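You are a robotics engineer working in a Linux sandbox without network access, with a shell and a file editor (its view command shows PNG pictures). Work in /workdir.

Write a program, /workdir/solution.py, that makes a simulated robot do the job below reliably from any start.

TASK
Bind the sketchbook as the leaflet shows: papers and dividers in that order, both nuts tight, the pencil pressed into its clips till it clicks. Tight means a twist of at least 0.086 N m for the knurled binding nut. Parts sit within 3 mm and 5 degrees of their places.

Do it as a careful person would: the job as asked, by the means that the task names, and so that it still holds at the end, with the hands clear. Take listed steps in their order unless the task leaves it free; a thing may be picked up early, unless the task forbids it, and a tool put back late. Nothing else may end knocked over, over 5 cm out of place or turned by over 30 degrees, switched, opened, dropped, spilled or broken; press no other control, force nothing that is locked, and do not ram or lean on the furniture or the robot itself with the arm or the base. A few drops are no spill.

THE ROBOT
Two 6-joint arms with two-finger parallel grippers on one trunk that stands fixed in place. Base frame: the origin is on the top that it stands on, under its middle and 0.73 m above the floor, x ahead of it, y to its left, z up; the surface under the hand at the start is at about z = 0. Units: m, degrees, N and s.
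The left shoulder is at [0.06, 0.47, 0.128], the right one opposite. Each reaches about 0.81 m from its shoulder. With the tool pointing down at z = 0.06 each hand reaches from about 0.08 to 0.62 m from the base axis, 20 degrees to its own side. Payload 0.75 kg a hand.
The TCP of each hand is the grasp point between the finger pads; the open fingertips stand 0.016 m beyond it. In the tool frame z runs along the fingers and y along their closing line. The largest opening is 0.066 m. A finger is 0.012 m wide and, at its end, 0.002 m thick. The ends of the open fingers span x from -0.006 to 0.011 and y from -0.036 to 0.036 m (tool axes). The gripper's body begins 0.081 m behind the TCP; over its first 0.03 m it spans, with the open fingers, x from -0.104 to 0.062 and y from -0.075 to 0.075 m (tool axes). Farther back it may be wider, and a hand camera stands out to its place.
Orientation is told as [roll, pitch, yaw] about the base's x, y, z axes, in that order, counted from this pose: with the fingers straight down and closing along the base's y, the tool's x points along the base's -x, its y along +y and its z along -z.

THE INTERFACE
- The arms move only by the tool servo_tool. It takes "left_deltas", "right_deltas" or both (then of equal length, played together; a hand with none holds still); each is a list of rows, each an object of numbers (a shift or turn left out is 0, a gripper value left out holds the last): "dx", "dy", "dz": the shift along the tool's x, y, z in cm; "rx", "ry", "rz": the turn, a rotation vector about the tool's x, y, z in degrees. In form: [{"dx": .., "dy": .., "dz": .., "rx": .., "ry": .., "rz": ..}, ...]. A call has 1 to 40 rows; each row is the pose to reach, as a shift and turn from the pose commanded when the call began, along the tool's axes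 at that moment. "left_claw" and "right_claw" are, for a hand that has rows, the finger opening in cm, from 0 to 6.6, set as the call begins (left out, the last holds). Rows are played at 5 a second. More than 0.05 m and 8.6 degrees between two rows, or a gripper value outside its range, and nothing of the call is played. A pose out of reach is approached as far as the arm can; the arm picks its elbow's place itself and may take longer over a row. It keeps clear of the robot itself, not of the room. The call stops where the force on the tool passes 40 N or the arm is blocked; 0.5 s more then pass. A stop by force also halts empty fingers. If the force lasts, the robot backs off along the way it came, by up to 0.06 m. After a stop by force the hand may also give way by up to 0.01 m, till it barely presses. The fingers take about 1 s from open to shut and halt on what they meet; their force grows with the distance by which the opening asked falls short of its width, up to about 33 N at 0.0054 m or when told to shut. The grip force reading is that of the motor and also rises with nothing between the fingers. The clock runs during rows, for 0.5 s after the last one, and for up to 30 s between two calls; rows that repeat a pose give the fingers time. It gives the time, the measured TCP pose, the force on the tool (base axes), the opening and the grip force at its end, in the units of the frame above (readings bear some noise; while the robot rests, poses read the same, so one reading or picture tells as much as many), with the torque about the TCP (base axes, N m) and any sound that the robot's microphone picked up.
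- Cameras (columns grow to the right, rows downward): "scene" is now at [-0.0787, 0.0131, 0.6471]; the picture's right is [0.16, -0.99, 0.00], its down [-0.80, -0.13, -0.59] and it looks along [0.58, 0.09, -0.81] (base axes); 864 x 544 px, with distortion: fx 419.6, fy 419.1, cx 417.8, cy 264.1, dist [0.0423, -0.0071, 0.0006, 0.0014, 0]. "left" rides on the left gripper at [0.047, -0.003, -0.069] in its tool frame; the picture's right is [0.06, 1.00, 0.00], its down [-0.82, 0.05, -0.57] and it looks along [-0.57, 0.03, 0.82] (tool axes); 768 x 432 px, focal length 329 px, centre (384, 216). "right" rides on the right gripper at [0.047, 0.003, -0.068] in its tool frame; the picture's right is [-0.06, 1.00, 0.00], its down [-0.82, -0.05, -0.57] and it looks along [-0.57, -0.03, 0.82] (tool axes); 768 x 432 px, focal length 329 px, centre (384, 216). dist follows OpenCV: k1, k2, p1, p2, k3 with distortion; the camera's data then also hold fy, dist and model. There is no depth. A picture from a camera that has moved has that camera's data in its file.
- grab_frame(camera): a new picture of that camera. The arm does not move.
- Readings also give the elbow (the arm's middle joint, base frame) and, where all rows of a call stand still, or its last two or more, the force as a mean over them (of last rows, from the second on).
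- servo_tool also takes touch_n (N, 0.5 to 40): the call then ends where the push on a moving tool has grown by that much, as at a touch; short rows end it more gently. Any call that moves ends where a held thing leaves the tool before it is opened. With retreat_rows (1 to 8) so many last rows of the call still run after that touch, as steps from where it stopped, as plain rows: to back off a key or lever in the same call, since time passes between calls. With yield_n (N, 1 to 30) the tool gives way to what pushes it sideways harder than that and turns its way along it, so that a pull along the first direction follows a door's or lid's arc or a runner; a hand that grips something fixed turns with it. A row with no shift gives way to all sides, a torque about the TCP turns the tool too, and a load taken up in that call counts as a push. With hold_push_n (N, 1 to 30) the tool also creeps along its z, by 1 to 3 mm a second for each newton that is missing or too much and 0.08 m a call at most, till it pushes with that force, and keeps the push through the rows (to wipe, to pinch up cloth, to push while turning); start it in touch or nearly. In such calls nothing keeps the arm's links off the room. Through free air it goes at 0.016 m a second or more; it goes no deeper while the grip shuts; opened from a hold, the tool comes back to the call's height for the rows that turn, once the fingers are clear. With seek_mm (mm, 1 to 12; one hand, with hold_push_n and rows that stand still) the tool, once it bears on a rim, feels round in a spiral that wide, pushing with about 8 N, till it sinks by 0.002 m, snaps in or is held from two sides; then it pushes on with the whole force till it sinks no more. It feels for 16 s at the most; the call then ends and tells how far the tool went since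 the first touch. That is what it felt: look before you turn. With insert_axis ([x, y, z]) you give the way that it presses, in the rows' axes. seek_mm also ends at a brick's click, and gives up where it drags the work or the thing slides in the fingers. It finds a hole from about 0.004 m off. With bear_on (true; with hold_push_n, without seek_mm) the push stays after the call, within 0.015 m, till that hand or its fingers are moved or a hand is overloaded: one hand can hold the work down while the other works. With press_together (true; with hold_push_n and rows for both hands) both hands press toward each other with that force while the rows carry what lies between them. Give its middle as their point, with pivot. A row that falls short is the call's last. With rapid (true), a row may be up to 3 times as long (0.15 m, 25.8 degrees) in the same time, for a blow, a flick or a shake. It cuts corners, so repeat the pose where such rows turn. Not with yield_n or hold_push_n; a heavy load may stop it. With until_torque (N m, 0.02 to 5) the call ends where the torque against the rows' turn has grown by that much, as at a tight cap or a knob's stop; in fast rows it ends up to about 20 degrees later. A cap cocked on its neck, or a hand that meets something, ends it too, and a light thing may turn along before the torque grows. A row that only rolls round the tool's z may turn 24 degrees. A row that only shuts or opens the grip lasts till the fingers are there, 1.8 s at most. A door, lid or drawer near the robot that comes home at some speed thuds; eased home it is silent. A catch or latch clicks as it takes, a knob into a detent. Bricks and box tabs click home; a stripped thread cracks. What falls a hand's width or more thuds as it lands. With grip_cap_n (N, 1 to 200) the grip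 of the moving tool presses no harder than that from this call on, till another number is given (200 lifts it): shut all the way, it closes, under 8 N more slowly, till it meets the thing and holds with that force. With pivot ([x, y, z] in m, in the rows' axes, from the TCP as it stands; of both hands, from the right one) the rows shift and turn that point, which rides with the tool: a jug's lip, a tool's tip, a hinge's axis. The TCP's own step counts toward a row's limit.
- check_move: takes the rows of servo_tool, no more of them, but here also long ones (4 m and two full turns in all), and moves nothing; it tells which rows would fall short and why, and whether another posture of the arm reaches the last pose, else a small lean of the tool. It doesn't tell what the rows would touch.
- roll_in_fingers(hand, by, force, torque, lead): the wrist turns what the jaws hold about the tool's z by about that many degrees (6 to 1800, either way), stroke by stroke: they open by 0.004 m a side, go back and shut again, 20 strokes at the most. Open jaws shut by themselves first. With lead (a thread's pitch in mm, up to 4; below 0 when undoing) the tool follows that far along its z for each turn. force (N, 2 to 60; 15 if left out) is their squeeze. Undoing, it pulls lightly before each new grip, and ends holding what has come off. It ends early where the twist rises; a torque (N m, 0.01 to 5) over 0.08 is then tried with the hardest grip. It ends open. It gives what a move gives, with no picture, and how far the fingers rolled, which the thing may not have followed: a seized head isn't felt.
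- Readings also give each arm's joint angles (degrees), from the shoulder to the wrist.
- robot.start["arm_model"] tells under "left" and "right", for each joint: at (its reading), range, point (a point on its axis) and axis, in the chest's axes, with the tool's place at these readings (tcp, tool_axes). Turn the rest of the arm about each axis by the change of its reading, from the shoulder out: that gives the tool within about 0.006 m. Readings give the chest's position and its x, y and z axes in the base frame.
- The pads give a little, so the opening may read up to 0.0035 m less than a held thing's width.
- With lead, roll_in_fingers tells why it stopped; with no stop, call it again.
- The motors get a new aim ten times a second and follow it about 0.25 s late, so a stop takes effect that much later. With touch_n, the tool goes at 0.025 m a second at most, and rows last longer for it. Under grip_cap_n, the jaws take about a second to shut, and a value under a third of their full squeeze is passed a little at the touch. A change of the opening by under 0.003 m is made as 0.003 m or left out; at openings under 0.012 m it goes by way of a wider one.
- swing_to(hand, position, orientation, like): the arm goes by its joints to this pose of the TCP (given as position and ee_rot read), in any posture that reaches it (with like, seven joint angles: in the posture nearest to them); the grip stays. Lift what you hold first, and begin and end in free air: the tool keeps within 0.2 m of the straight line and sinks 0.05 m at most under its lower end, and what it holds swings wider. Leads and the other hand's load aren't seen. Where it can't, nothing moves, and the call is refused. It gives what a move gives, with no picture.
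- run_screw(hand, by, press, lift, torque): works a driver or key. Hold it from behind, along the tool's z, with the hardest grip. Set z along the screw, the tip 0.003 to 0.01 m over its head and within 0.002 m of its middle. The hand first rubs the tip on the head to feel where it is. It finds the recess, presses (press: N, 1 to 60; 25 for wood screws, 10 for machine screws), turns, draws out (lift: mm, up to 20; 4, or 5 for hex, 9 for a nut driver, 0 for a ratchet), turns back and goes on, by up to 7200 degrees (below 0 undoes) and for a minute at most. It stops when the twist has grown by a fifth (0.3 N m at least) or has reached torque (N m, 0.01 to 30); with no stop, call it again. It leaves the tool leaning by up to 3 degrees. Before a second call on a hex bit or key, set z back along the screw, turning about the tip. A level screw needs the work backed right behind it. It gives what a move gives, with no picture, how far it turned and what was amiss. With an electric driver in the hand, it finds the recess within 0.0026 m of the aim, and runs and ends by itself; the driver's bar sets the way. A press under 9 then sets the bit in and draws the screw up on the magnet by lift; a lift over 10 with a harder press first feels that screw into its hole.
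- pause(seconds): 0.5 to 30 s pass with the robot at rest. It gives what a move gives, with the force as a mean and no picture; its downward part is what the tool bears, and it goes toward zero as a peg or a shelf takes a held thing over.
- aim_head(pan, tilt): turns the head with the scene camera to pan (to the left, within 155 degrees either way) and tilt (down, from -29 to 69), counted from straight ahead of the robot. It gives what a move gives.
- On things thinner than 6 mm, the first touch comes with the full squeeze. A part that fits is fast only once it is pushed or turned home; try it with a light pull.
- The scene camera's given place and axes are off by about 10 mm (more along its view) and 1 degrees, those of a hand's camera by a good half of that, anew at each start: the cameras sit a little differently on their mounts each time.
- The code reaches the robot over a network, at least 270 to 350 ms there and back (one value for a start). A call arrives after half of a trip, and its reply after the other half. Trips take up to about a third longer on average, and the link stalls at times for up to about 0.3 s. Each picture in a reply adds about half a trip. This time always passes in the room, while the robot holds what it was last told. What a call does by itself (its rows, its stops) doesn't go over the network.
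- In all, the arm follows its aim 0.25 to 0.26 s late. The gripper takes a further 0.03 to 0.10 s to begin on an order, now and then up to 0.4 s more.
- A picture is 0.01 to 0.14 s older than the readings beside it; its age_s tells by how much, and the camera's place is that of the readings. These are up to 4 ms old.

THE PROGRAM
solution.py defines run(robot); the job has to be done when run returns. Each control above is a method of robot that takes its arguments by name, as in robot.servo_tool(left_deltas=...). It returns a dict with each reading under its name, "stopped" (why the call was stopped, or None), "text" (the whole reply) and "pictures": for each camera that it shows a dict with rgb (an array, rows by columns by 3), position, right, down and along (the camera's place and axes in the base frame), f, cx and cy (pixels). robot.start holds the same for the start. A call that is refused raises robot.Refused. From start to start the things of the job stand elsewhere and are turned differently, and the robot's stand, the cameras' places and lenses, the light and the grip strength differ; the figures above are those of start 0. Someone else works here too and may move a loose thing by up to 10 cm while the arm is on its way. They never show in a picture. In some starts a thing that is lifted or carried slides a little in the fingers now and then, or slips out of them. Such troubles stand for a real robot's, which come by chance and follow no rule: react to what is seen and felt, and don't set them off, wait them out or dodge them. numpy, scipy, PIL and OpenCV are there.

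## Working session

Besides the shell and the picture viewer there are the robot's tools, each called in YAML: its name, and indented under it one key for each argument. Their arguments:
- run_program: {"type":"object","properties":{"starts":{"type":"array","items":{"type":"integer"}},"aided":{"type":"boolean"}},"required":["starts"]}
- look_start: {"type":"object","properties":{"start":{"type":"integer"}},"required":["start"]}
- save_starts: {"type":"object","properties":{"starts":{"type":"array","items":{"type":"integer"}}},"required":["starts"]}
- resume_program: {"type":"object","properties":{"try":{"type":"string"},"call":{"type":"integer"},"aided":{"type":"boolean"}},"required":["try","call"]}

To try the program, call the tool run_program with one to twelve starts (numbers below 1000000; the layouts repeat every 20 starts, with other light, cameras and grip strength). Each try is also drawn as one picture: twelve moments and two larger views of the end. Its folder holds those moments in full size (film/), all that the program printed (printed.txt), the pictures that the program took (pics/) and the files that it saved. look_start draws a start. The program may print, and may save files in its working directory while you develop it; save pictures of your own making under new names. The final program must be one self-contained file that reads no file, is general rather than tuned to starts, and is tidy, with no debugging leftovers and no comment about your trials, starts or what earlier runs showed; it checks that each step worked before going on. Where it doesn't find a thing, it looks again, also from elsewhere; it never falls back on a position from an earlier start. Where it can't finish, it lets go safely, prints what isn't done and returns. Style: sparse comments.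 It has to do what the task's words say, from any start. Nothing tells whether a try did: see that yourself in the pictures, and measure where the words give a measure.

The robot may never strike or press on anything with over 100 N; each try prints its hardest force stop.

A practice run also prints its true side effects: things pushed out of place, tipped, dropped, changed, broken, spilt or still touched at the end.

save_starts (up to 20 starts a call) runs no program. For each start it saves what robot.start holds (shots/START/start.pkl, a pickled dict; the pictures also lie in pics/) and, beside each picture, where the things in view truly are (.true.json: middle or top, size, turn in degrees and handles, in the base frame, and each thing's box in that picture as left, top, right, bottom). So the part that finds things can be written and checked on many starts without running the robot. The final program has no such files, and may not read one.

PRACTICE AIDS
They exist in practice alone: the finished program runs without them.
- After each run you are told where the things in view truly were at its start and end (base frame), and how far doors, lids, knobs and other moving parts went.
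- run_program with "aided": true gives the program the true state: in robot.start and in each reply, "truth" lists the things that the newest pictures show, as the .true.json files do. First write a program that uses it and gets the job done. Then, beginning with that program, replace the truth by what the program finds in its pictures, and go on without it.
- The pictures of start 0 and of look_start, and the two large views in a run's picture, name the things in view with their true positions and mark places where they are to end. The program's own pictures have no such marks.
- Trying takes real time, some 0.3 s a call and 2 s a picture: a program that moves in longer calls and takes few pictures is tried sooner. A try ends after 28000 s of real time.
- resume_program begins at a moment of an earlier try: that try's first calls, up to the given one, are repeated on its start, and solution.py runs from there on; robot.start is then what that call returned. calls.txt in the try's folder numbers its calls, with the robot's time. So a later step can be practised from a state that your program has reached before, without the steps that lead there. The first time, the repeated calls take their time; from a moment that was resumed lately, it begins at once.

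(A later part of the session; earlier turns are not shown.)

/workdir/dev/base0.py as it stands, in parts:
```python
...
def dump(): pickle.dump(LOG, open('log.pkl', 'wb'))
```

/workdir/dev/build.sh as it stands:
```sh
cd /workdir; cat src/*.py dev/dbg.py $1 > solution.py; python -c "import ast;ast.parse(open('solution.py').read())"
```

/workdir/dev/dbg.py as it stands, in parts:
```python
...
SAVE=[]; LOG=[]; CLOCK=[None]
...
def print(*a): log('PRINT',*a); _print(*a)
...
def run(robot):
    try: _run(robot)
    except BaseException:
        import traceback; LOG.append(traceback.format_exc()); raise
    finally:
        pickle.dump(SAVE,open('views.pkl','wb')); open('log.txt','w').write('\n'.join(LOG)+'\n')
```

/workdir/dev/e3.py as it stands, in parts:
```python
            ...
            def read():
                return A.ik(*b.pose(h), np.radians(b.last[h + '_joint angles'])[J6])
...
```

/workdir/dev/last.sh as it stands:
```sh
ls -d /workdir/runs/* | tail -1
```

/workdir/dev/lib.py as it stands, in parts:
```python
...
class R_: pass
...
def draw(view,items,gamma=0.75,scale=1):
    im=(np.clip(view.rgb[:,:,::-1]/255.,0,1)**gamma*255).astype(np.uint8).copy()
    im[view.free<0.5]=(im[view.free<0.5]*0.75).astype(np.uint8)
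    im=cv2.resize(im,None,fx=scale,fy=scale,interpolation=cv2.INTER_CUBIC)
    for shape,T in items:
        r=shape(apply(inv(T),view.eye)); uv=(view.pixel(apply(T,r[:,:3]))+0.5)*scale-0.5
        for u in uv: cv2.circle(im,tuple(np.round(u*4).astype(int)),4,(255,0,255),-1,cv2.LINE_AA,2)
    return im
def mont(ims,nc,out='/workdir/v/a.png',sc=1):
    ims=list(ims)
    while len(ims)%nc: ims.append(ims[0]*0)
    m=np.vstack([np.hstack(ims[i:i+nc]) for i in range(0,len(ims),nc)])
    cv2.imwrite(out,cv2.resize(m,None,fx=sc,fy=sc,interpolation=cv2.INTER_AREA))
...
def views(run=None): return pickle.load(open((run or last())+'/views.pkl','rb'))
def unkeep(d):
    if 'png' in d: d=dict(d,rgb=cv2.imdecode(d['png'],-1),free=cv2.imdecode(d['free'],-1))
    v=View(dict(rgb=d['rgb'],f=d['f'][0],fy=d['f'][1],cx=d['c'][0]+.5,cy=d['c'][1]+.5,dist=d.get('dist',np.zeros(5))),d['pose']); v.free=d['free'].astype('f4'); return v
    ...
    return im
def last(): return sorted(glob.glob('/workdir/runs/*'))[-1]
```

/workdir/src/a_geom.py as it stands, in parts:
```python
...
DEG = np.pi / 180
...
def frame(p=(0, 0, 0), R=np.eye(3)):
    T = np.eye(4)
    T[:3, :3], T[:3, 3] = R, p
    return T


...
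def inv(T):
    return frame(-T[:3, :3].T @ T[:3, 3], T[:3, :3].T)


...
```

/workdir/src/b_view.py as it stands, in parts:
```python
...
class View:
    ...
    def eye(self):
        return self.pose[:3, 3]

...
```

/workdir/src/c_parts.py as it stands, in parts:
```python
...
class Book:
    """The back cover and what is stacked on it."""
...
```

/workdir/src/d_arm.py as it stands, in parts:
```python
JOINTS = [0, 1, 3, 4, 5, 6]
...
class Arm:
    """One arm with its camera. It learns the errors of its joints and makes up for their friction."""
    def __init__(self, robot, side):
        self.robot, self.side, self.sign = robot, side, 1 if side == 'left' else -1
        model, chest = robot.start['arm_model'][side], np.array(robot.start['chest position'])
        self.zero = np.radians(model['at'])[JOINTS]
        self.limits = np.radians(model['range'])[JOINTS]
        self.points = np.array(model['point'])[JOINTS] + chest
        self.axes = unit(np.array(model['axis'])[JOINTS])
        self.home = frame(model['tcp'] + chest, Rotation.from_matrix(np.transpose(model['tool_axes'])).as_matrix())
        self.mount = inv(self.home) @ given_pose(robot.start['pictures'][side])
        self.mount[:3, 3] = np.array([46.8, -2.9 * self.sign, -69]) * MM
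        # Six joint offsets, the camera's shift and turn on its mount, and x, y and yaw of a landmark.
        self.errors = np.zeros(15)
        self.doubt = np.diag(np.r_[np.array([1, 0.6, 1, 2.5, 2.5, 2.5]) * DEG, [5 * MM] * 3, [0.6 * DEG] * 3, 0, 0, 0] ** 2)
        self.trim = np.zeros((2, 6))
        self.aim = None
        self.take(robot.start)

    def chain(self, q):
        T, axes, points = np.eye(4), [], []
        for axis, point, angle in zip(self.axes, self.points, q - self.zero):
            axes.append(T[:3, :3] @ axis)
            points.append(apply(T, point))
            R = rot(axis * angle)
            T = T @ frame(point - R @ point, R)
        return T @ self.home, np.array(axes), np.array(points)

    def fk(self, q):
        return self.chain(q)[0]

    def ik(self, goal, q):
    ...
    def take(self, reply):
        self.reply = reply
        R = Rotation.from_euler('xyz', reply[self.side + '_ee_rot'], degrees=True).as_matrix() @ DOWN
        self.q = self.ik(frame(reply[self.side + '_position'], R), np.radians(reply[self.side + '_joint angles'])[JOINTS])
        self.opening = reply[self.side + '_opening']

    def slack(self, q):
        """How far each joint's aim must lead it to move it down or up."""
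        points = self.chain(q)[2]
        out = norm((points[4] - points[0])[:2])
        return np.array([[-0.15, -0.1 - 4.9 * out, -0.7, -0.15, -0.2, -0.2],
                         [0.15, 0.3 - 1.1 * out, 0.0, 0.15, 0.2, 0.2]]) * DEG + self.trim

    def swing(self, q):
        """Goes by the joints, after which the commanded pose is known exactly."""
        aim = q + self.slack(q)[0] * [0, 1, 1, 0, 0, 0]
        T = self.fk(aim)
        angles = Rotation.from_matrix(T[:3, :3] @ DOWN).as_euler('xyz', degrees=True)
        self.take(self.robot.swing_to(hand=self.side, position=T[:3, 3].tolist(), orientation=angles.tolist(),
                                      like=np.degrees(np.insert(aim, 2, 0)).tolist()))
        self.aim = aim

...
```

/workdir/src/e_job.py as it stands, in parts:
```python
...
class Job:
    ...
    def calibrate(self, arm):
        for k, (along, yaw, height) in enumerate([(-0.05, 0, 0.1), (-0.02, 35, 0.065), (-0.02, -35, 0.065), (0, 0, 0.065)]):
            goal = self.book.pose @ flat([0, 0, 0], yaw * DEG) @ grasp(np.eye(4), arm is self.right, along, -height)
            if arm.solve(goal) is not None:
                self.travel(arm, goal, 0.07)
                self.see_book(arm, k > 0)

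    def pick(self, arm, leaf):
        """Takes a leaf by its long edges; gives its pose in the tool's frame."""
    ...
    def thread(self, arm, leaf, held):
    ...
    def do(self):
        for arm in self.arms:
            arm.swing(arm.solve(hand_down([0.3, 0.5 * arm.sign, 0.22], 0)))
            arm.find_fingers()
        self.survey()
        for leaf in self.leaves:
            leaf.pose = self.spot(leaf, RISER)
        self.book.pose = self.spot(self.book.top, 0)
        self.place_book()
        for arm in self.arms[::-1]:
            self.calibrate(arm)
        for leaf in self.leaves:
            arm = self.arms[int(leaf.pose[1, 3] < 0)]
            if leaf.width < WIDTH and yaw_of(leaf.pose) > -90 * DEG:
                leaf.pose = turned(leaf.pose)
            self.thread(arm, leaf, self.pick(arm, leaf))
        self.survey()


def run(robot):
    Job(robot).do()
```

```bash
cd /workdir && cat $(sh dev/last.sh)/log.txt | grep -v spot | cut -c1-200
```

```text
   9 #1 free [220.0 15.0 0.00] 33.42
  19 #1 book 0.89 0.91 [-2.58 21.3 0.09 -0.01 -0.03 5.51] [-0.06 -0.03 -0.04 1.51 0.35 0.00]
  22 #2 book 0.89 0.76 [3.09 1.39 -0.04 0.08 0.53 -5.33] [0.32 0.20 -0.32 1.24 0.07 5.43]
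  24 #3 book 0.90 0.96 [-0.20 1.62 0.49 -0.39 -0.09 1.48] [-0.02 0.41 -0.63 1.56 -0.10 3.72]
  32 #4 opening 0.06
  45 #4 book 0.90 0.95 [2.37 -0.05 -0.36 0.14 0.04 0.15] [0.00 0.51 -0.91 1.42 -0.08 3.69]
  48 #5 book 0.92 0.94 [-1.32 -1.87 0.02 0.09 -0.17 0.52] [-0.08 0.39 -0.74 1.39 0.07 2.93]
  53 #6 book 0.93 0.85 [-0.47 -0.04 0.46 -0.16 -0.38 0.18] [-0.09 0.42 -0.66 1.48 0.03 2.87]
  57 #7 book 0.91 0.95 [0.01 -0.08 -0.12 -0.12 0.07 -0.00] [-0.09 0.36 -0.61 1.50 -0.02 2.90]
  67 #8 book 0.87 0.91 [6.88 5.68 0.70 0.00 0.09 -1.46] [0.16 -0.02 -0.04 -4.03 0.34 -0.01]
  71 #9 book 0.94 0.86 [3.02 -2.47 0.54 0.14 0.10 1.75] [-0.07 0.34 -0.28 -3.80 0.13 1.46]
  76 #10 book 0.91 0.91 [3.52 0.92 -0.40 -0.11 0.27 0.40] [-0.33 0.24 -0.20 -4.14 0.03 1.53]
  79 #11 book 0.91 0.92 [0.21 -0.05 -0.16 0.09 0.26 -0.03] [-0.29 0.22 -0.20 -4.19 0.01 1.78]
  84 #12 white block 0.93 1.00 [1.20 0.00] [4.25 34.5 0.76 0.42 0.17 3.36]
  86 #13 white block 0.75 1.00 [1.33 0.01] [-0.05 -0.45 0.27 0.34 0.15 -0.06]
  94 #14 opening 55.20 17.70
 100 #14   held 1.00 [-1.08 0.02 -1.45 -0.01 -0.10 -0.03]
 100 #15   posts 0.93 0.87 [0.37 -0.50 0.03 -0.09 0.10 -0.31]
 112 #16   settled [0.37 0.34 1.88 0.37 -0.11 2.56]
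 113 #16   down [1.12 0.34 0.66 1.12 0.83 1.41]
 115 #16   down [1.06 0.23 0.48 1.05 0.54 1.04]
 116 #16   down [-2.03 -1.16 -4.92 -2.04 -1.07 -5.92]
 116 #16   held 1.00 [0.02 -0.01 0.19 -0.06 0.48 0.01]
 116 #17   seen [-2.05 -1.16 -4.63 -2.07 -1.10 -6.55]
 121 #17   lowered [0.09 -0.76 -42.3 0.09 -0.55 -42.9] [0.65 0.21 -1.08 -0.30 -0.22 -0.11]
 128 #17   lies 0.93 [-0.33 0.93 1.80 0.39 -0.06 -0.14]
 134 #18 red divider 0.91 1.00 [1.77 0.02] [4.96 21.3 0.31 -0.69 -0.20 1.90]
 137 #19 red divider 0.98 1.00 [1.47 0.02] [-0.38 0.99 0.55 -0.65 -0.23 0.09]
 145 #20 opening 55.60 7.80
 151 #20   held 0.98 [-0.76 -0.02 0.17 0.20 4.03 0.07]
 151 #21   posts 0.00 0.41 [-9.71 -3.76 -0.02 -0.01 0.00 2.73]
 161 #22   settled [1.34 1.29 0.45 1.34 0.72 0.35]
 162 #22   down [-1.32 0.48 0.51 -1.32 -0.10 0.22]
 164 #22   down [-1.93 0.36 0.40 -1.93 0.15 -0.28]
 165 #22   down [-1.55 0.06 0.13 -1.55 0.06 -0.36]
 165 #22   held 1.00 [0.02 -0.01 -0.30 1.30 0.69 -0.08]
 165 #23   seen [-1.51 0.08 0.20 -1.52 0.05 1.05]
 170 #23   held 0.96 [-0.06 0.00 -0.35 0.30 -0.32 -0.11]
 170 #24   posts 0.81 0.82 [-3.81 0.09 -0.10 0.04 0.04 -3.04]
 186 #25   settled [0.72 0.28 1.18 0.71 -0.09 1.12]
 187 #25   down [-1.84 1.16 1.67 -1.84 0.77 0.83]
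 188 #25   down [-1.59 0.49 -0.07 -1.59 0.48 -0.72]
 190 #25   down [-1.42 0.37 -0.26 -1.43 0.37 -1.09]
 190 #25   held 1.00 [-0.12 0.07 -0.57 1.97 0.73 -0.34]
 190 #26   seen [-1.56 0.12 0.31 -1.57 0.50 0.86]
 194 #26   held 1.00 [-0.08 0.01 -0.20 0.25 -0.11 -0.09]
 194 #27   posts 0.79 0.82 [-0.00 -0.34 0.21 -0.08 -0.03 -0.04]
 205 #28   settled [0.65 -1.40 -2.20 0.65 -1.13 -1.29]
 206 #28   down [0.58 0.35 -2.45 0.57 0.20 -2.12]
 207 #28   down [-2.24 1.24 2.31 -2.24 1.23 1.45]
 208 #28   down [-2.01 1.08 -0.53 -2.02 0.87 -1.38]
 208 #28   held 0.98 [-0.05 -0.00 -0.48 1.78 0.79 -0.14]
 208 #29   seen [-2.03 1.07 -0.21 -2.04 0.93 0.48]
 213 #29   held 0.98 [-0.05 -0.03 -0.29 0.43 -0.16 -0.09]
 213 #30   posts 0.79 0.84 [0.70 0.43 -0.29 0.02 0.11 0.32]
 223 #31   settled [0.51 -0.84 -1.08 0.51 -0.49 -0.20]
 225 #31   down [-0.31 -0.09 -0.85 -0.31 0.01 -0.75]
 226 #31   down [0.67 -0.49 -3.99 0.67 -0.40 -3.88]
 227 #31   down [0.21 -0.23 -4.81 0.21 -0.11 -4.31]
 227 #31   held 0.98 [0.13 -0.08 0.78 0.29 1.73 0.16]
 227 #32   seen [0.30 -0.25 -7.18 0.23 -0.12 -3.33]
 231 #32   lowered [-2.22 1.83 -27.9 -2.22 1.58 -28.5] [-1.56 -2.24 -7.11 -0.30 0.28 0.13]
 239 #32   lies 0.94 [2.35 1.31 1.13 -0.34 -0.55 -0.33]
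 247 #33 brown block 0.96 1.00 [1.66 0.01] [8.44 39.4 0.25 0.32 0.13 -0.69]
 249 #34 brown block 0.96 1.00 [1.54 0.01] [0.18 -0.45 -0.18 0.41 0.17 0.01]
 261 #35 opening 55.20 18.30
 267 #35   held 1.00 [-1.13 -0.14 -0.12 0.08 0.17 0.29]
 267 #36   posts 0.22 0.67 [16.1 5.16 0.10 0.08 -0.11 0.33]
 279 #37   settled [-0.88 -0.92 1.07 -0.88 -0.60 0.73]
 281 #37   down [-0.75 0.03 -2.55 -0.76 0.13 -3.28]
 282 #37   down [1.24 0.31 -1.68 1.24 0.57 -1.45]
 283 #37   down [1.59 0.75 -1.64 1.59 0.81 -1.24]
 283 #37   held 1.00 [-0.02 0.01 -0.10 -0.01 -0.24 -0.02]
 283 #38   seen [1.61 0.74 -1.76 1.60 0.84 -0.90]
 288 #38   held 1.00 [0.00 -0.00 -0.01 0.04 -0.01 0.01]
 288 #39   posts 0.92 0.96 [1.77 -1.27 -0.50 -0.14 -1.10 -0.36]
 293 #40   settled [0.01 0.13 0.83 0.01 0.60 1.11]
 294 #40   down [1.54 0.51 0.66 1.53 0.98 1.13]
 296 #40   down [1.49 0.69 0.11 1.49 0.95 0.58]
 297 #40   down [1.39 0.69 0.01 1.39 0.95 0.48]
 297 #40   held 1.00 [0.02 0.02 0.15 -0.20 0.58 -0.00]
 297 #41   seen [1.37 0.70 0.49 1.37 0.98 -0.16]
 302 #41   held 1.00 [-0.02 0.00 -0.14 -0.19 -0.17 0.00]
 302 #42   posts 0.91 0.91 [-0.12 0.20 -0.26 -0.05 0.03 0.07]
 317 #43   settled [1.25 0.20 1.38 1.25 0.29 1.77]
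 318 #43   down [0.57 -0.30 -0.09 0.57 -0.21 -0.26]
 319 #43   down [-0.74 -0.78 -2.60 -0.74 -0.56 -2.75]
 320 #43   down [-0.84 -0.32 -2.81 -0.84 -0.12 -2.79]
 320 #43   held 1.00 [-0.00 0.01 -0.05 -0.01 -0.09 -0.03]
 320 #44   seen [-0.85 -0.34 -2.85 -0.85 -0.08 -2.65]
 325 #44   lowered [0.48 -0.27 -33.3 0.48 -0.43 -32.9] [0.32 0.41 -0.29 0.18 0.05 0.08]
 332 #44   lies 0.96 [1.00 0.34 1.46 0.35 -0.09 0.12]
 339 #45 yellow divider 0.88 1.00 [1.83 0.01] [5.80 21.5 1.18 -0.55 -0.20 1.83]
 341 #46 yellow divider 0.96 0.99 [1.71 0.03] [-0.22 0.68 0.92 -0.51 -0.28 0.13]
 353 #47 opening 55.60 7.50
 359 #47   held 0.99 [-0.97 0.11 -1.63 0.72 0.08 -0.18]
 359 #48   posts 0.62 0.92 [-12.7 -3.37 0.01 0.01 -0.01 -0.20]
 370 #49   settled [1.17 -0.61 -3.99 1.16 -1.15 -3.18]
 371 #49   down [0.99 0.34 -3.65 0.98 -0.39 -3.03]
 372 #49   down [-0.73 1.11 -0.88 -0.73 0.39 -0.66]
 374 #49   down [-1.19 1.31 -0.29 -1.19 0.37 -0.84]
 374 #49   held 1.00 [-0.01 0.00 0.01 0.01 0.03 -0.00]
 374 #50   seen [-1.20 1.31 -0.32 -1.21 0.37 -0.83]
 378 #50   held 1.00 [0.01 -0.00 -0.00 -0.01 -0.00 -0.00]
 378 #51   posts 0.82 0.86 [1.62 1.16 -0.02 0.05 -0.84 0.10]
 392 #52   settled [0.21 1.72 -0.04 0.21 2.15 0.16]
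 393 #52   down [0.21 1.72 -0.14 0.21 2.15 0.06]
 394 #52   down [0.24 1.53 -0.45 0.23 1.97 -0.07]
 396 #52   down [0.67 1.15 -2.19 0.67 1.17 -1.99]
 396 #52   held 1.00 [-0.08 0.01 -1.31 2.87 0.20 -0.21]
 396 #53   seen [0.51 0.93 -0.10 0.51 1.34 0.50]
 400 #53   held 0.99 [-0.01 0.02 -0.11 0.15 -0.06 0.00]
 400 #54   posts 0.85 0.87 [0.28 -0.12 -0.44 0.01 -0.93 -0.13]
 410 #55   settled [1.42 -1.05 -0.03 1.42 -0.95 -0.05]
 412 #55   down [0.37 -0.39 0.32 0.37 -0.31 -0.29]
 413 #55   down [0.95 -0.62 -4.18 0.95 -0.54 -4.01]
 414 #55   down [0.75 -0.41 -4.69 0.75 -0.34 -4.51]
 414 #55   held 0.94 [-0.32 -0.01 0.06 -0.01 0.14 0.02]
 414 #56   seen [0.44 -0.40 -4.89 0.44 -0.33 -4.45]
 417 #56   lowered [0.05 -0.10 -24.9 0.05 -0.18 -24.5] [0.17 -0.01 -0.87 0.24 0.03 0.04]
 425 #56   lies 0.97 [0.52 -1.01 1.69 -0.46 -0.50 -0.15]
 432 #57 black block 0.65 0.97 [1.65 0.02] [7.53 34.4 0.82 0.42 -0.22 3.30]
 434 #58 black block 0.65 1.00 [1.32 0.02] [0.00 -0.45 0.41 0.41 0.03 -0.03]
 442 #59 opening 55.20 17.90
 448 #59   held 1.00 [-0.67 -0.24 -0.11 0.08 0.48 0.57]
 448 #60   posts 0.85 0.73 [14.3 3.55 -0.05 0.01 -0.20 0.22]
 454 #61   settled [0.10 -0.05 1.28 0.10 0.22 1.63]
 455 #61   down [-0.18 -0.17 -0.99 -0.18 0.10 -1.21]
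 457 #61   down [0.45 -0.09 -1.25 0.45 0.17 -1.28]
 458 #61   down [-0.03 0.05 -3.84 -0.03 0.02 -3.48]
 458 #61   held 0.98 [0.04 0.00 0.02 -0.04 0.03 -0.01]
 458 #62   seen [-0.08 0.03 -3.81 -0.08 0.03 -3.51]
 461 #62   lowered [-0.01 0.39 -23.0 -0.01 0.24 -23.2] [-0.38 -0.02 -0.45 -0.10 -0.14 0.08]
 469 #62   lies 0.95 [0.28 0.56 1.24 0.32 -0.23 -0.01]
 475 #63 front cover 0.90 0.98 [1.51 0.02] [3.51 24.4 0.32 -0.97 -0.13 1.76]
 478 #64 front cover 0.93 0.97 [1.21 0.02] [-0.18 0.66 0.50 -0.74 -0.17 0.16]
 487 #65 opening 55.20 17.70
 493 #65   held 0.97 [-0.67 0.21 -0.09 0.42 0.78 -0.49]
 493 #66   posts 0.00 0.53 [-13.0 -4.16 0.09 0.03 -0.01 0.35]
 509 #67   settled [-0.60 -0.31 1.35 -0.60 -0.75 1.10]
 511 #67   down [-0.10 -0.13 0.01 -0.10 -0.58 -0.22]
 512 #67   down [0.43 -0.23 -4.79 0.42 -0.66 -4.05]
 513 #67   down [0.07 0.55 -5.34 0.07 0.09 -5.18]
 513 #67   held 0.93 [-0.14 -0.05 0.50 -0.13 1.28 0.05]
 513 #68   seen [-0.05 0.62 -7.12 -0.08 0.11 -4.50]
 516 #68   lowered [-1.06 0.20 -12.4 -1.06 0.61 -12.9] [-0.40 -0.93 -2.66 -0.28 0.27 -0.21]
 523 #68   lies 0.95 [0.83 -0.13 1.82 -0.20 -0.38 -0.11]
 529 #69 spine strip 0.93 0.95 [1.06 1.06] [5.34 23.1 -2.26 0.76 -1.54 -0.30]
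 532 #70 spine strip 0.93 0.94 [0.92 0.92] [-0.30 -0.30 -0.72 -0.18 -0.74 0.30]
 540 #71 opening 15.20 17.00
 547 #71   held 0.90 [0.03 0.15 -1.97 -0.60 -0.56 -0.13]
 547 #72   posts 0.44 0.67 [0.87 0.65 1.39 0.39 -0.11 -0.47]
 562 #73   settled [0.31 0.77 2.53 0.30 0.71 2.40]
 564 #73   down [-0.26 0.96 0.18 -0.26 0.90 0.25]
 565 #73   down [0.22 0.01 -3.79 0.21 -0.06 -2.93]
 566 #73   down [-0.43 -0.04 -3.81 -0.43 -0.12 -3.34]
 566 #73   held 0.92 [-1.03 0.03 -0.12 -0.51 -0.73 -0.12]
 566 #74   seen [-1.46 -0.18 -3.00 -1.46 -0.04 -3.94]
 569 #74   lowered [-0.85 0.15 -9.68 -0.85 0.48 -9.87] [-0.41 -0.84 -2.68 -0.10 -0.16 -0.17]
 577 #74   lies 0.92 [1.27 2.66 -1.81 0.73 -1.46 0.39]
```

```bash
cd /workdir && python - <<'E'
s=open('src/d_arm.py').read()
s=s.replace('''        self.aim = None
''','''        self.aim = None
        self.base = np.eye(4)
''')
s=s.replace("T, axes, points = np.eye(4), [], []","T, axes, points = self.base, [], []")
s=s.replace("self.q = self.ik(frame(reply[self.side + '_position'], R), np.radians(reply[self.side + '_joint angles'])[JOINTS])",
 "pose = self.base @ frame(reply[self.side + '_position'], R)\n        self.q = self.ik(pose, np.radians(reply[self.side + '_joint angles'])[JOINTS])")
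s=s.replace("        T = self.fk(aim)\n        angles","        T = inv(self.base) @ self.fk(aim)\n        angles")
open('src/d_arm.py','w').write(s)
s=open('src/e_job.py').read()
s=s.replace('''        for arm in self.arms[::-1]:
            self.calibrate(arm)
''','''        self.calibrate(self.right)
        seen = self.book.pose
        self.calibrate(self.left)
        self.right.base = self.book.pose @ inv(seen)
''')
s=s.replace("            self.thread(arm, leaf, self.pick(arm, leaf))\n","            self.thread(arm, leaf, self.pick(arm, leaf))\n            if leaf is self.leaves[3]: return  #D\n")
open('src/e_job.py','w').write(s)
s=open('dev/dbg.py').read()
s=s.replace("def run(robot):",'''TRACE=[]; _play=Arm.play
def play(self,aims,**k):
    a0,q0=self.aim.copy(),self.q.copy()
    try: _play(self,aims,**k)
    finally: TRACE.append(dict(side=self.side,t=self.reply['time_s'],a0=a0,q0=q0,aims=np.array(aims),q=self.q.copy(),slack=self.slack(self.q),opt=list(k),tool=self.tool,F=self.reply[self.side+'_force']))
Arm.play=play
def run(robot):''').replace("pickle.dump(SAVE,","pickle.dump(TRACE,open('trace.pkl','wb')); pickle.dump(SAVE,")
open('dev/dbg.py','w').write(s)
E
sh dev/build.sh
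cat > dev/tr.py <<'E'
exec(open('/workdir/dev/lib.py').read())
run=sys.argv[1]; side=sys.argv[2]; t0,t1=float(sys.argv[3]),float(sys.argv[4])
f=lambda v:' '.join('%5.2f'%x for x in v/DEG)
for x in pickle.load(open(run+'/trace.pkl','rb')):
    if x['side']==side and t0<=x['t']<=t1:
        a=x['aims'][-1]
        print('%3.0f %2d'%(x['t'],len(x['aims'])),'|da',f((a-x['a0'])[[0,1,2,4]]),'|dq',f((x['q']-x['q0'])[[0,1,2,4]]),'|lead',f((a-x['q'])[[0,1,2,4]]),'|sl',f(x['slack'][:,1]),f(x['slack'][:,2]),'z %.1f'%(x['tool'][2,3]*1e3))
E
```

```text
(no output)
```

run_program:
  starts: [2,7]

```text
start 2: the program ran to its end; ended at 300 s after 173 calls; force stops 0; side effects: none; picture: runs/012_start2/film.png
truly, at the start (base frame, m): back cover middle [0.319, -0.018, 0.025], turned -166.0 degrees; white paper block middle [0.344, 0.305, 0.03], turned -90.0 degrees; red divider card middle [0.32, -0.248, 0.027], turned -95.0 degrees; brown paper block middle [0.431, 0.305, 0.03], turned -90.0 degrees; yellow divider card middle [0.233, -0.24, 0.027], turned -95.0 degrees; black paper block middle [0.257, 0.305, 0.03], turned -90.0 degrees; front cover middle [0.407, -0.256, 0.033], turned -95.0 degrees; walnut spine strip middle [0.332, -0.124, 0.028], turned -5.0 degrees; knurled binding nut middle [0.245, 0.18, 0.025], turned -90.0 degrees; knurled binding nut middle [0.3, 0.18, 0.025], turned -90.0 degrees; orange pocket pencil middle [0.405, 0.18, 0.029], turned 0.0 degrees; cover parts board middle [0.328, -0.22, 0.016], turned -95.0 degrees; paper parts board middle [0.35, 0.275, 0.016], turned -90.0 degrees; leaflet middle [0.618, -0.011, 0.133], turned -90.0 degrees
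truly, at the end (base frame, m): back cover middle [0.225, 0.034, 0.025], turned -92.0 degrees; white paper block middle [0.225, 0.035, 0.008], turned -92.0 degrees; red divider card middle [0.225, 0.031, 0.013], turned -92.0 degrees; brown paper block middle [0.225, 0.034, 0.018], turned -91.0 degrees; yellow divider card middle [0.225, 0.03, 0.023], turned -91.0 degrees; black paper block middle [0.257, 0.305, 0.03], turned -90.0 degrees; front cover middle [0.407, -0.256, 0.033], turned -95.0 degrees; walnut spine strip middle [0.332, -0.124, 0.028], turned -5.0 degrees; knurled binding nut middle [0.245, 0.18, 0.025], turned -90.0 degrees; knurled binding nut middle [0.3, 0.18, 0.025], turned -90.0 degrees; orange pocket pencil middle [0.405, 0.18, 0.029], turned 0.0 degrees; paper parts board middle [0.35, 0.275, 0.016], turned -90.0 degrees; cover parts board middle [0.328, -0.22, 0.016], turned -95.0 degrees; leaflet middle [0.618, -0.011, 0.133], turned -90.0 degrees

start 7: the program ran to its end; ended at 297 s after 168 calls; force stops 0; side effects: none; picture: runs/012_start7/film.png
truly, at the start (base frame, m): back cover middle [0.311, -0.056, 0.025], turned -109.0 degrees; white paper block middle [0.344, 0.205, 0.03], turned -90.0 degrees; red divider card middle [0.339, -0.322, 0.027], turned -90.0 degrees; brown paper block middle [0.431, 0.205, 0.03], turned -90.0 degrees; yellow divider card middle [0.252, -0.321, 0.027], turned -90.0 degrees; black paper block middle [0.257, 0.205, 0.03], turned -90.0 degrees; front cover middle [0.426, -0.324, 0.033], turned -90.0 degrees; walnut spine strip middle [0.341, -0.198, 0.028], turned 0.0 degrees; knurled binding nut middle [0.194, 0.082, 0.007], turned -29.0 degrees; knurled binding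 nut middle [0.501, 0.111, 0.007], turned 154.0 degrees; orange pocket pencil middle [0.405, 0.08, 0.029], turned 0.0 degrees; cover parts board middle [0.346, -0.293, 0.016], turned -90.0 degrees; paper parts board middle [0.35, 0.175, 0.016], turned -90.0 degrees
truly, at the end (base frame, m): back cover middle [0.174, -0.04, 0.025], turned -93.0 degrees; white paper block middle [0.174, -0.039, 0.008], turned -93.0 degrees; red divider card middle [0.175, -0.044, 0.013], turned -93.0 degrees; brown paper block middle [0.174, -0.039, 0.018], turned -93.0 degrees; yellow divider card middle [0.174, -0.044, 0.023], turned -93.0 degrees; black paper block middle [0.257, 0.205, 0.03], turned -90.0 degrees; front cover middle [0.426, -0.324, 0.033], turned -90.0 degrees; walnut spine strip middle [0.341, -0.198, 0.028], turned 0.0 degrees; knurled binding nut middle [0.194, 0.082, 0.007], turned -29.0 degrees; knurled binding nut middle [0.501, 0.111, 0.007], turned 154.0 degrees; orange pocket pencil middle [0.405, 0.08, 0.029], turned 0.0 degrees; paper parts board middle [0.35, 0.175, 0.016], turned -90.0 degrees; cover parts board middle [0.346, -0.293, 0.016], turned -90.0 degrees; leaflet middle [0.619, -0.06, 0.133], turned -90.0 degrees
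```

```bash
cd /workdir && ls runs | tail -2; for r in runs/012*; do grep -E "posts|settled|seen|opening" $r/log.txt | cut -c1-90; done
```

```text
012_start2
012_start7
  30 #4 opening 0.06
  94 #14 opening 55.20 17.90
 100 #15   posts 0.95 0.83 [0.25 -0.30 0.11 -0.15 0.11 -0.30]
 105 #16   settled [0.12 0.12 2.11 0.12 0.76 1.68]
 109 #17   seen [1.36 0.82 -2.12 1.36 0.60 -2.06]
 141 #20 opening 55.60 7.10
 147 #21   posts 0.83 0.88 [1.23 0.34 -0.62 0.05 -0.98 0.55]
 161 #22   settled [1.65 0.18 0.13 1.65 0.07 0.66]
 165 #23   seen [-0.21 -0.43 -5.46 -0.22 -0.42 -4.37]
 198 #26 opening 55.20 17.80
 204 #27   posts 0.92 0.86 [1.56 -0.03 -0.34 -0.21 -0.72 -0.53]
 219 #28   settled [-0.01 0.55 2.17 -0.01 0.74 2.01]
 223 #29   seen [0.34 1.12 0.53 0.34 1.08 -0.31]
 228 #30   posts 0.90 0.88 [0.74 -0.20 -0.31 -0.27 -0.69 0.06]
 240 #31   settled [0.49 1.55 2.23 0.49 1.52 2.15]
 244 #32   seen [-0.85 -0.62 -5.05 -0.86 -0.98 -6.24]
 273 #35 opening 55.60 7.50
 278 #36   posts 0.88 0.74 [0.67 0.16 -0.19 -0.04 -0.51 0.38]
 285 #37   settled [-0.37 0.46 1.79 -0.37 -0.05 1.97]
 289 #38   seen [0.27 0.17 -4.17 0.27 -0.35 -4.92]
  29 #4 opening 0.06
  93 #14 opening 55.00 16.90
  99 #15   posts 0.95 0.86 [0.82 -0.07 -0.13 0.04 -0.44 -0.33]
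 110 #16   settled [1.01 -0.43 3.83 1.00 0.12 4.61]
 113 #17   seen [-0.27 -0.34 -3.59 -0.27 -0.14 -4.02]
 150 #20 opening 55.40 8.80
 156 #21   posts 0.90 0.86 [0.76 0.87 -0.23 0.14 -0.50 0.32]
 161 #22   settled [0.14 -0.21 1.00 0.14 0.31 1.12]
 164 #23   seen [1.18 -0.99 -4.95 1.17 0.08 -4.26]
 194 #26 opening 55.00 18.70
 201 #27   posts 0.95 0.95 [1.06 -1.03 -0.54 -0.08 -1.22 -0.52]
 211 #28   settled [-0.18 0.49 1.49 -0.18 0.33 1.16]
 215 #29   seen [-0.01 0.19 -2.63 -0.01 0.43 -2.69]
 245 #32 opening 55.40 8.60
 251 #33   posts 0.87 0.89 [3.66 1.10 -0.30 -0.08 -0.30 -1.26]
 267 #34   settled [0.46 0.16 1.15 0.46 -0.06 1.15]
 270 #35   seen [-0.21 -0.22 -1.87 -0.21 -0.18 -1.00]
 275 #36   posts 0.86 0.85 [-0.18 -0.52 -0.09 -0.11 -0.26 -0.03]
 280 #37   settled [-0.26 -0.01 1.60 -0.26 -0.40 1.71]
 284 #38   seen [0.55 0.12 -3.38 0.55 -0.41 -3.10]
```

```bash
cd /workdir && python dev/tr.py runs/012_start2 right 146 166; echo; python dev/tr.py runs/012_start2 left 203 244; echo; python dev/tr.py runs/012_start7 right 250 285
```

```text
147  4 |da -0.21  0.18  1.35 -1.05 |dq -0.01  0.10  0.56 -0.66 |lead -0.25 -0.16 -0.26  0.07 |sl -2.55 -0.15 -1.01 -0.06 z 71.4
150  9 |da -3.30  1.52 -1.95 -0.12 |dq -3.33  1.63 -1.86 -0.24 |lead -0.21 -0.27 -0.36  0.19 |sl -2.59 -0.15 -1.01 -0.06 z 66.4
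151  2 |da -0.12 -1.94 -0.68  0.00 |dq -0.17 -0.00 -0.01  0.05 |lead -0.16 -2.20 -1.02  0.14 |sl -2.59 -0.15 -1.01 -0.06 z 66.5
152  2 |da  0.18 -0.38 -0.11  0.00 |dq  0.02  0.01 -0.51  0.28 |lead -0.00 -2.59 -0.62 -0.14 |sl -2.59 -0.16 -1.01 -0.06 z 69.0
154  2 |da  0.01  1.94  0.66  0.00 |dq  0.00 -0.02  0.40 -0.06 |lead  0.01 -0.63 -0.35 -0.09 |sl -2.59 -0.15 -1.01 -0.06 z 67.2
155  2 |da  0.02  0.52  0.42 -0.51 |dq -0.00  0.37  0.21 -0.46 |lead  0.03 -0.49 -0.14 -0.14 |sl -2.59 -0.16 -1.01 -0.06 z 62.8
156  2 |da -0.06 -2.31 -0.89  0.00 |dq -0.01 -0.13 -0.25 -0.01 |lead -0.02 -2.67 -0.79 -0.13 |sl -2.59 -0.16 -1.01 -0.06 z 65.2
157  2 |da  0.09 -0.14  0.87  0.00 |dq  0.00 -0.32  0.41 -0.36 |lead  0.07 -2.49 -0.33  0.24 |sl -2.58 -0.15 -1.01 -0.06 z 66.0
159  2 |da  0.03  0.48  0.31  0.00 |dq  0.02 -0.02  0.16  0.09 |lead  0.07 -1.98 -0.18  0.15 |sl -2.58 -0.15 -1.01 -0.06 z 65.4
160  2 |da -0.13  1.86 -0.93  0.00 |dq  0.03  0.18 -0.12 -0.19 |lead -0.09 -0.30 -0.99  0.34 |sl -2.58 -0.15 -1.01 -0.06 z 64.4
161  2 |da -0.01 -2.42  1.01  0.00 |dq -0.08 -0.00 -0.02  0.56 |lead -0.01 -2.72  0.04 -0.22 |sl -2.58 -0.15 -1.01 -0.06 z 64.5
162  2 |da  0.08  2.83 -1.39  0.00 |dq -0.02  0.17 -0.17 -0.32 |lead  0.09 -0.06 -1.18  0.11 |sl -2.59 -0.15 -1.01 -0.06 z 63.8
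164  2 |da  0.09  0.19  0.27  0.00 |dq  0.02  0.04 -0.04 -0.01 |lead  0.16  0.09 -0.87  0.12 |sl -2.59 -0.16 -1.01 -0.06 z 63.6
165  2 |da  0.07  0.27  0.48  0.00 |dq  0.10  0.50 -0.02 -0.04 |lead  0.13 -0.14 -0.38  0.16 |sl -2.59 -0.16 -1.01 -0.06 z 59.2

204  4 |da -0.36 -1.82  1.19 -0.79 |dq -0.24 -0.07  0.70 -0.62 |lead -0.11 -2.33  0.08 -0.27 |sl -2.32 -0.32 -0.65  0.07 z 72.5
207  9 |da -3.52  3.88 -2.51  0.54 |dq -3.47  1.80 -2.29  0.25 |lead -0.16 -0.25 -0.13  0.02 |sl -2.36 -0.33 -0.65  0.07 z 69.8
208  2 |da  0.26  0.23 -0.62  0.00 |dq -0.04  0.50 -0.15  0.10 |lead  0.14 -0.52 -0.60 -0.08 |sl -2.37 -0.33 -0.65  0.07 z 66.7
210  2 |da  0.06 -2.03 -0.07  0.00 |dq  0.14 -0.10 -0.04 -0.04 |lead  0.05 -2.45 -0.64 -0.04 |sl -2.37 -0.33 -0.65  0.07 z 67.6
211  2 |da -0.21 -0.14 -0.00  0.00 |dq -0.11 -0.05 -0.04 -0.08 |lead -0.05 -2.53 -0.61  0.04 |sl -2.37 -0.33 -0.65  0.07 z 68.2
212  2 |da  0.18 -0.12  0.71  0.00 |dq -0.01 -0.10 -0.02  0.01 |lead  0.14 -2.55  0.13  0.02 |sl -2.37 -0.33 -0.65  0.07 z 69.1
213  2 |da  0.04  2.44  0.03  0.00 |dq  0.02  0.36  0.07  0.07 |lead  0.15 -0.46  0.09 -0.04 |sl -2.37 -0.33 -0.65  0.07 z 66.0
214  2 |da  0.07 -2.12  0.29 -0.52 |dq -0.04 -0.00  0.05 -0.22 |lead  0.25 -2.59  0.33 -0.34 |sl -2.37 -0.33 -0.65  0.07 z 65.8
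216  2 |da  0.06 -0.15  0.02  0.00 |dq  0.02 -0.04  0.04 -0.00 |lead  0.29 -2.70  0.32 -0.34 |sl -2.37 -0.33 -0.65  0.07 z 65.9
217  2 |da  0.04 -0.04 -0.08  0.00 |dq -0.00 -0.12  0.04 -0.06 |lead  0.33 -2.61  0.19 -0.28 |sl -2.37 -0.33 -0.65  0.07 z 66.6
218  2 |da  0.06 -0.01 -0.11  0.00 |dq  0.12 -0.13  0.01  0.03 |lead  0.28 -2.49  0.07 -0.31 |sl -2.37 -0.33 -0.65  0.07 z 67.6
219  2 |da -0.48  2.25 -0.71  0.00 |dq -0.14  0.07 -0.06 -0.02 |lead -0.06 -0.32 -0.58 -0.29 |sl -2.37 -0.33 -0.65  0.07 z 67.3
221  2 |da  0.21  0.10  0.98 -0.55 |dq  0.04  0.04  0.22 -0.57 |lead  0.11 -0.26  0.17 -0.26 |sl -2.37 -0.33 -0.65  0.07 z 65.9
222  2 |da  0.11  0.28  0.12  0.00 |dq -0.02 -0.01  0.12 -0.11 |lead  0.24  0.03  0.17 -0.15 |sl -2.37 -0.33 -0.65  0.07 z 65.4
223  2 |da  0.12  0.27  0.05  0.00 |dq  0.11 -0.02  0.15 -0.21 |lead  0.25  0.32  0.08  0.06 |sl -2.36 -0.33 -0.65  0.07 z 64.9
225  5 |da -0.13 -3.56 -1.81  1.88 |dq  0.01 -0.69 -1.02  1.69 |lead  0.12 -2.55 -0.71  0.25 |sl -2.37 -0.33 -0.65  0.07 z 75.2
228  8 |da  2.96 -1.68  4.26 -1.91 |dq  2.83 -1.70  3.29 -1.38 |lead  0.25 -2.52  0.26 -0.27 |sl -2.31 -0.32 -0.67  0.07 z 72.3
231  8 |da -3.71  4.08 -2.62  0.52 |dq -3.21  1.83 -2.36  0.35 |lead -0.25 -0.27  0.00 -0.10 |sl -2.42 -0.33 -0.67  0.13 z 69.7
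232  2 |da -0.06  0.25 -0.75  0.00 |dq -0.05  0.29  0.02 -0.13 |lead -0.26 -0.30 -0.77  0.03 |sl -2.43 -0.33 -0.67  0.13 z 67.4
233  2 |da -0.04 -2.16 -0.05  0.00 |dq -0.14 -0.03 -0.08  0.05 |lead -0.16 -2.44 -0.73 -0.02 |sl -2.43 -0.33 -0.67  0.13 z 68.1
234  2 |da  0.31  2.30 -0.07  0.00 |dq -0.00  0.09 -0.12  0.03 |lead  0.16 -0.22 -0.69 -0.05 |sl -2.43 -0.33 -0.67  0.13 z 68.0
236  2 |da  0.04  0.17  0.62  0.00 |dq  0.02  0.36  0.08 -0.14 |lead  0.17 -0.41 -0.15  0.09 |sl -2.43 -0.33 -0.67  0.13 z 64.8
237  2 |da  0.04 -2.22  0.27  0.00 |dq  0.18 -0.04 -0.02  0.13 |lead  0.03 -2.59  0.14 -0.04 |sl -2.43 -0.33 -0.67  0.13 z 65.2
238  2 |da -0.29 -0.15 -0.73  0.00 |dq -0.03 -0.19  0.05 -0.05 |lead -0.23 -2.56 -0.63  0.01 |sl -2.43 -0.33 -0.67  0.13 z 66.4
239  2 |da -0.10  0.23 -0.04  0.00 |dq  0.02 -0.01 -0.10  0.07 |lead -0.34 -2.32 -0.57 -0.06 |sl -2.43 -0.33 -0.67  0.13 z 66.9
240  2 |da -0.08  1.12  0.41  0.00 |dq -0.26  0.04 -0.10 -0.11 |lead -0.15 -1.23 -0.06  0.06 |sl -2.43 -0.33 -0.67  0.13 z 67.1
242  2 |da  0.41 -1.14  0.78 -0.85 |dq  0.08 -0.12  0.51 -0.59 |lead  0.18 -2.25  0.20 -0.20 |sl -2.42 -0.33 -0.67  0.13 z 65.5
243  2 |da  0.13  2.21  0.00  0.00 |dq  0.20  0.04  0.34 -0.34 |lead  0.11 -0.08 -0.14  0.14 |sl -2.42 -0.33 -0.67  0.13 z 63.6
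244  2 |da -0.35  0.30 -0.61  0.00 |dq -0.13  0.50  0.03 -0.02 |lead -0.11 -0.29 -0.78  0.16 |sl -2.43 -0.33 -0.67  0.13 z 59.6

251  4 |da -0.33  0.31  1.38 -1.18 |dq -0.06  0.19  0.71 -1.22 |lead -0.16  0.03 -0.23  0.16 |sl -2.24 -0.08 -0.85  0.19 z 71.4
254  9 |da -4.00  1.46 -1.38 -0.39 |dq -4.22  1.54 -1.55 -0.32 |lead  0.06 -0.05 -0.06  0.08 |sl -2.27 -0.09 -0.85  0.19 z 67.4
256  2 |da  0.20  0.07  0.23  0.00 |dq  0.01  0.14  0.27 -0.00 |lead  0.25 -0.12 -0.10  0.08 |sl -2.27 -0.09 -0.85  0.19 z 65.1
257  2 |da  0.18 -1.82 -0.93  0.00 |dq  0.36  0.02 -0.60  0.31 |lead  0.07 -1.95 -0.44 -0.23 |sl -2.28 -0.09 -0.85  0.19 z 67.8
258  2 |da -0.29  1.17  0.72  0.00 |dq -0.06  0.01 -0.04  0.05 |lead -0.16 -0.79  0.33 -0.28 |sl -2.28 -0.09 -0.85  0.19 z 67.9
259  2 |da -0.05  0.71  0.14  0.00 |dq -0.16  0.04  0.46 -0.28 |lead -0.05 -0.13  0.01  0.00 |sl -2.28 -0.09 -0.85  0.19 z 65.4
261  2 |da  0.19 -2.21 -0.91  0.00 |dq  0.12 -0.02 -0.07 -0.03 |lead  0.02 -2.31 -0.83  0.03 |sl -2.28 -0.09 -0.85  0.19 z 65.9
262  2 |da -0.19  2.37 -0.08  0.00 |dq -0.09 -0.01 -0.03 -0.25 |lead -0.08  0.06 -0.88  0.28 |sl -2.28 -0.09 -0.85  0.19 z 66.1
263  2 |da  0.20  0.10  1.14  0.00 |dq  0.07  0.19  0.34 -0.02 |lead  0.05 -0.02 -0.08  0.30 |sl -2.27 -0.09 -0.85  0.19 z 63.1
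264  2 |da -0.22 -2.30 -0.91  0.00 |dq  0.05 -0.01 -0.14  0.16 |lead -0.22 -2.31 -0.86  0.14 |sl -2.28 -0.09 -0.85  0.19 z 63.8
266  2 |da -0.09 -0.01 -0.20  0.00 |dq -0.03 -0.05 -0.25 -0.01 |lead -0.28 -2.27 -0.80  0.15 |sl -2.28 -0.09 -0.85  0.19 z 65.4
267  2 |da -0.05  1.09  1.00  0.00 |dq -0.02 -0.03  0.25 -0.15 |lead -0.31 -1.16 -0.05  0.30 |sl -2.28 -0.09 -0.85  0.19 z 64.4
268  2 |da  0.40  1.32 -0.89  0.00 |dq -0.08  0.34 -0.28  0.28 |lead  0.16 -0.18 -0.66  0.02 |sl -2.28 -0.09 -0.85  0.19 z 63.2
269  2 |da  0.03 -0.41  1.23 -1.11 |dq  0.24  0.00  0.27 -0.64 |lead -0.04 -0.59  0.29 -0.45 |sl -2.28 -0.09 -0.85  0.19 z 61.9
270  2 |da -0.22  0.63  0.05  0.00 |dq -0.07  0.09  0.20 -0.29 |lead -0.20 -0.05  0.13 -0.16 |sl -2.28 -0.09 -0.85  0.19 z 60.3
273  5 |da  0.00 -3.19 -2.02  2.27 |dq -0.13 -1.02 -1.16  2.11 |lead -0.07 -2.22 -0.73  0.00 |sl -2.28 -0.09 -0.85  0.19 z 73.3
275  7 |da  2.86 -0.82  2.79 -1.40 |dq  2.65 -0.61  1.58 -0.86 |lead  0.14 -2.43  0.48 -0.53 |sl -2.25 -0.09 -0.81  0.19 z 70.3
278  8 |da -4.03  3.33 -1.09  0.06 |dq -3.77  0.97 -0.40 -0.61 |lead -0.11 -0.07 -0.21  0.14 |sl -2.27 -0.09 -0.81  0.27 z 65.2
279  2 |da  0.24  0.31 -0.75  0.00 |dq  0.00  0.37 -0.14  0.05 |lead  0.13 -0.13 -0.82  0.08 |sl -2.28 -0.09 -0.81  0.27 z 63.1
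280  2 |da  0.05 -0.94 -0.10  0.00 |dq  0.12 -0.00 -0.19  0.06 |lead  0.05 -1.07 -0.74  0.02 |sl -2.28 -0.09 -0.81  0.27 z 64.0
282  2 |da -0.24  1.22 -0.06  0.00 |dq -0.05  0.47 -0.20  0.17 |lead -0.13 -0.32 -0.60 -0.15 |sl -2.29 -0.09 -0.81  0.27 z 61.5
283  2 |da -0.04 -2.16  1.44 -1.11 |dq -0.07  0.00  0.37 -0.81 |lead -0.10 -2.48  0.47 -0.45 |sl -2.28 -0.09 -0.81  0.27 z 59.7
284  2 |da  0.25 -0.07  0.17  0.00 |dq  0.15 -0.16  0.37 -0.16 |lead  0.00 -2.39  0.27 -0.29 |sl -2.28 -0.09 -0.81  0.27 z 59.1
```

```bash
cd /workdir && cat > dev/show.py <<'E'
exec(open('/workdir/dev/lib.py').read())
run=glob.glob('/workdir/runs/'+sys.argv[1]+'*')[0]; S=views(run); ims=[]
r=R_(); r.start=pickle.load(open('/workdir/shots/0/start.pkl','rb')); j=Job(r); L={l.name:l for l in j.leaves}
for k in sys.argv[4:]:
    d=S[int(k)]; v=unkeep(d); items=[]
    if 'leaf' in d: items=[(L[d['leaf']].shape,d['T'])]
    elif 'n' in d:
        b=Book(); b.leaves+=j.leaves[:d['n']-1]; items=[(b.shape,d['T'])]
    elif 'shape' in d: items=[(eval(d['shape']),T) for T in np.reshape(d['T'],(-1,4,4))]
    im=cv2.resize(draw(v,items),(768,432)); cv2.putText(im,k+' '+d['tag'],(4,16),0,0.6,(0,255,255),2); ims.append(im)
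mont(ims,int(sys.argv[2]),sc=float(sys.argv[3]))
E
python dev/show.py 011 2 0.95 71 72 24 66 74 68
```

```text
(no output)
```

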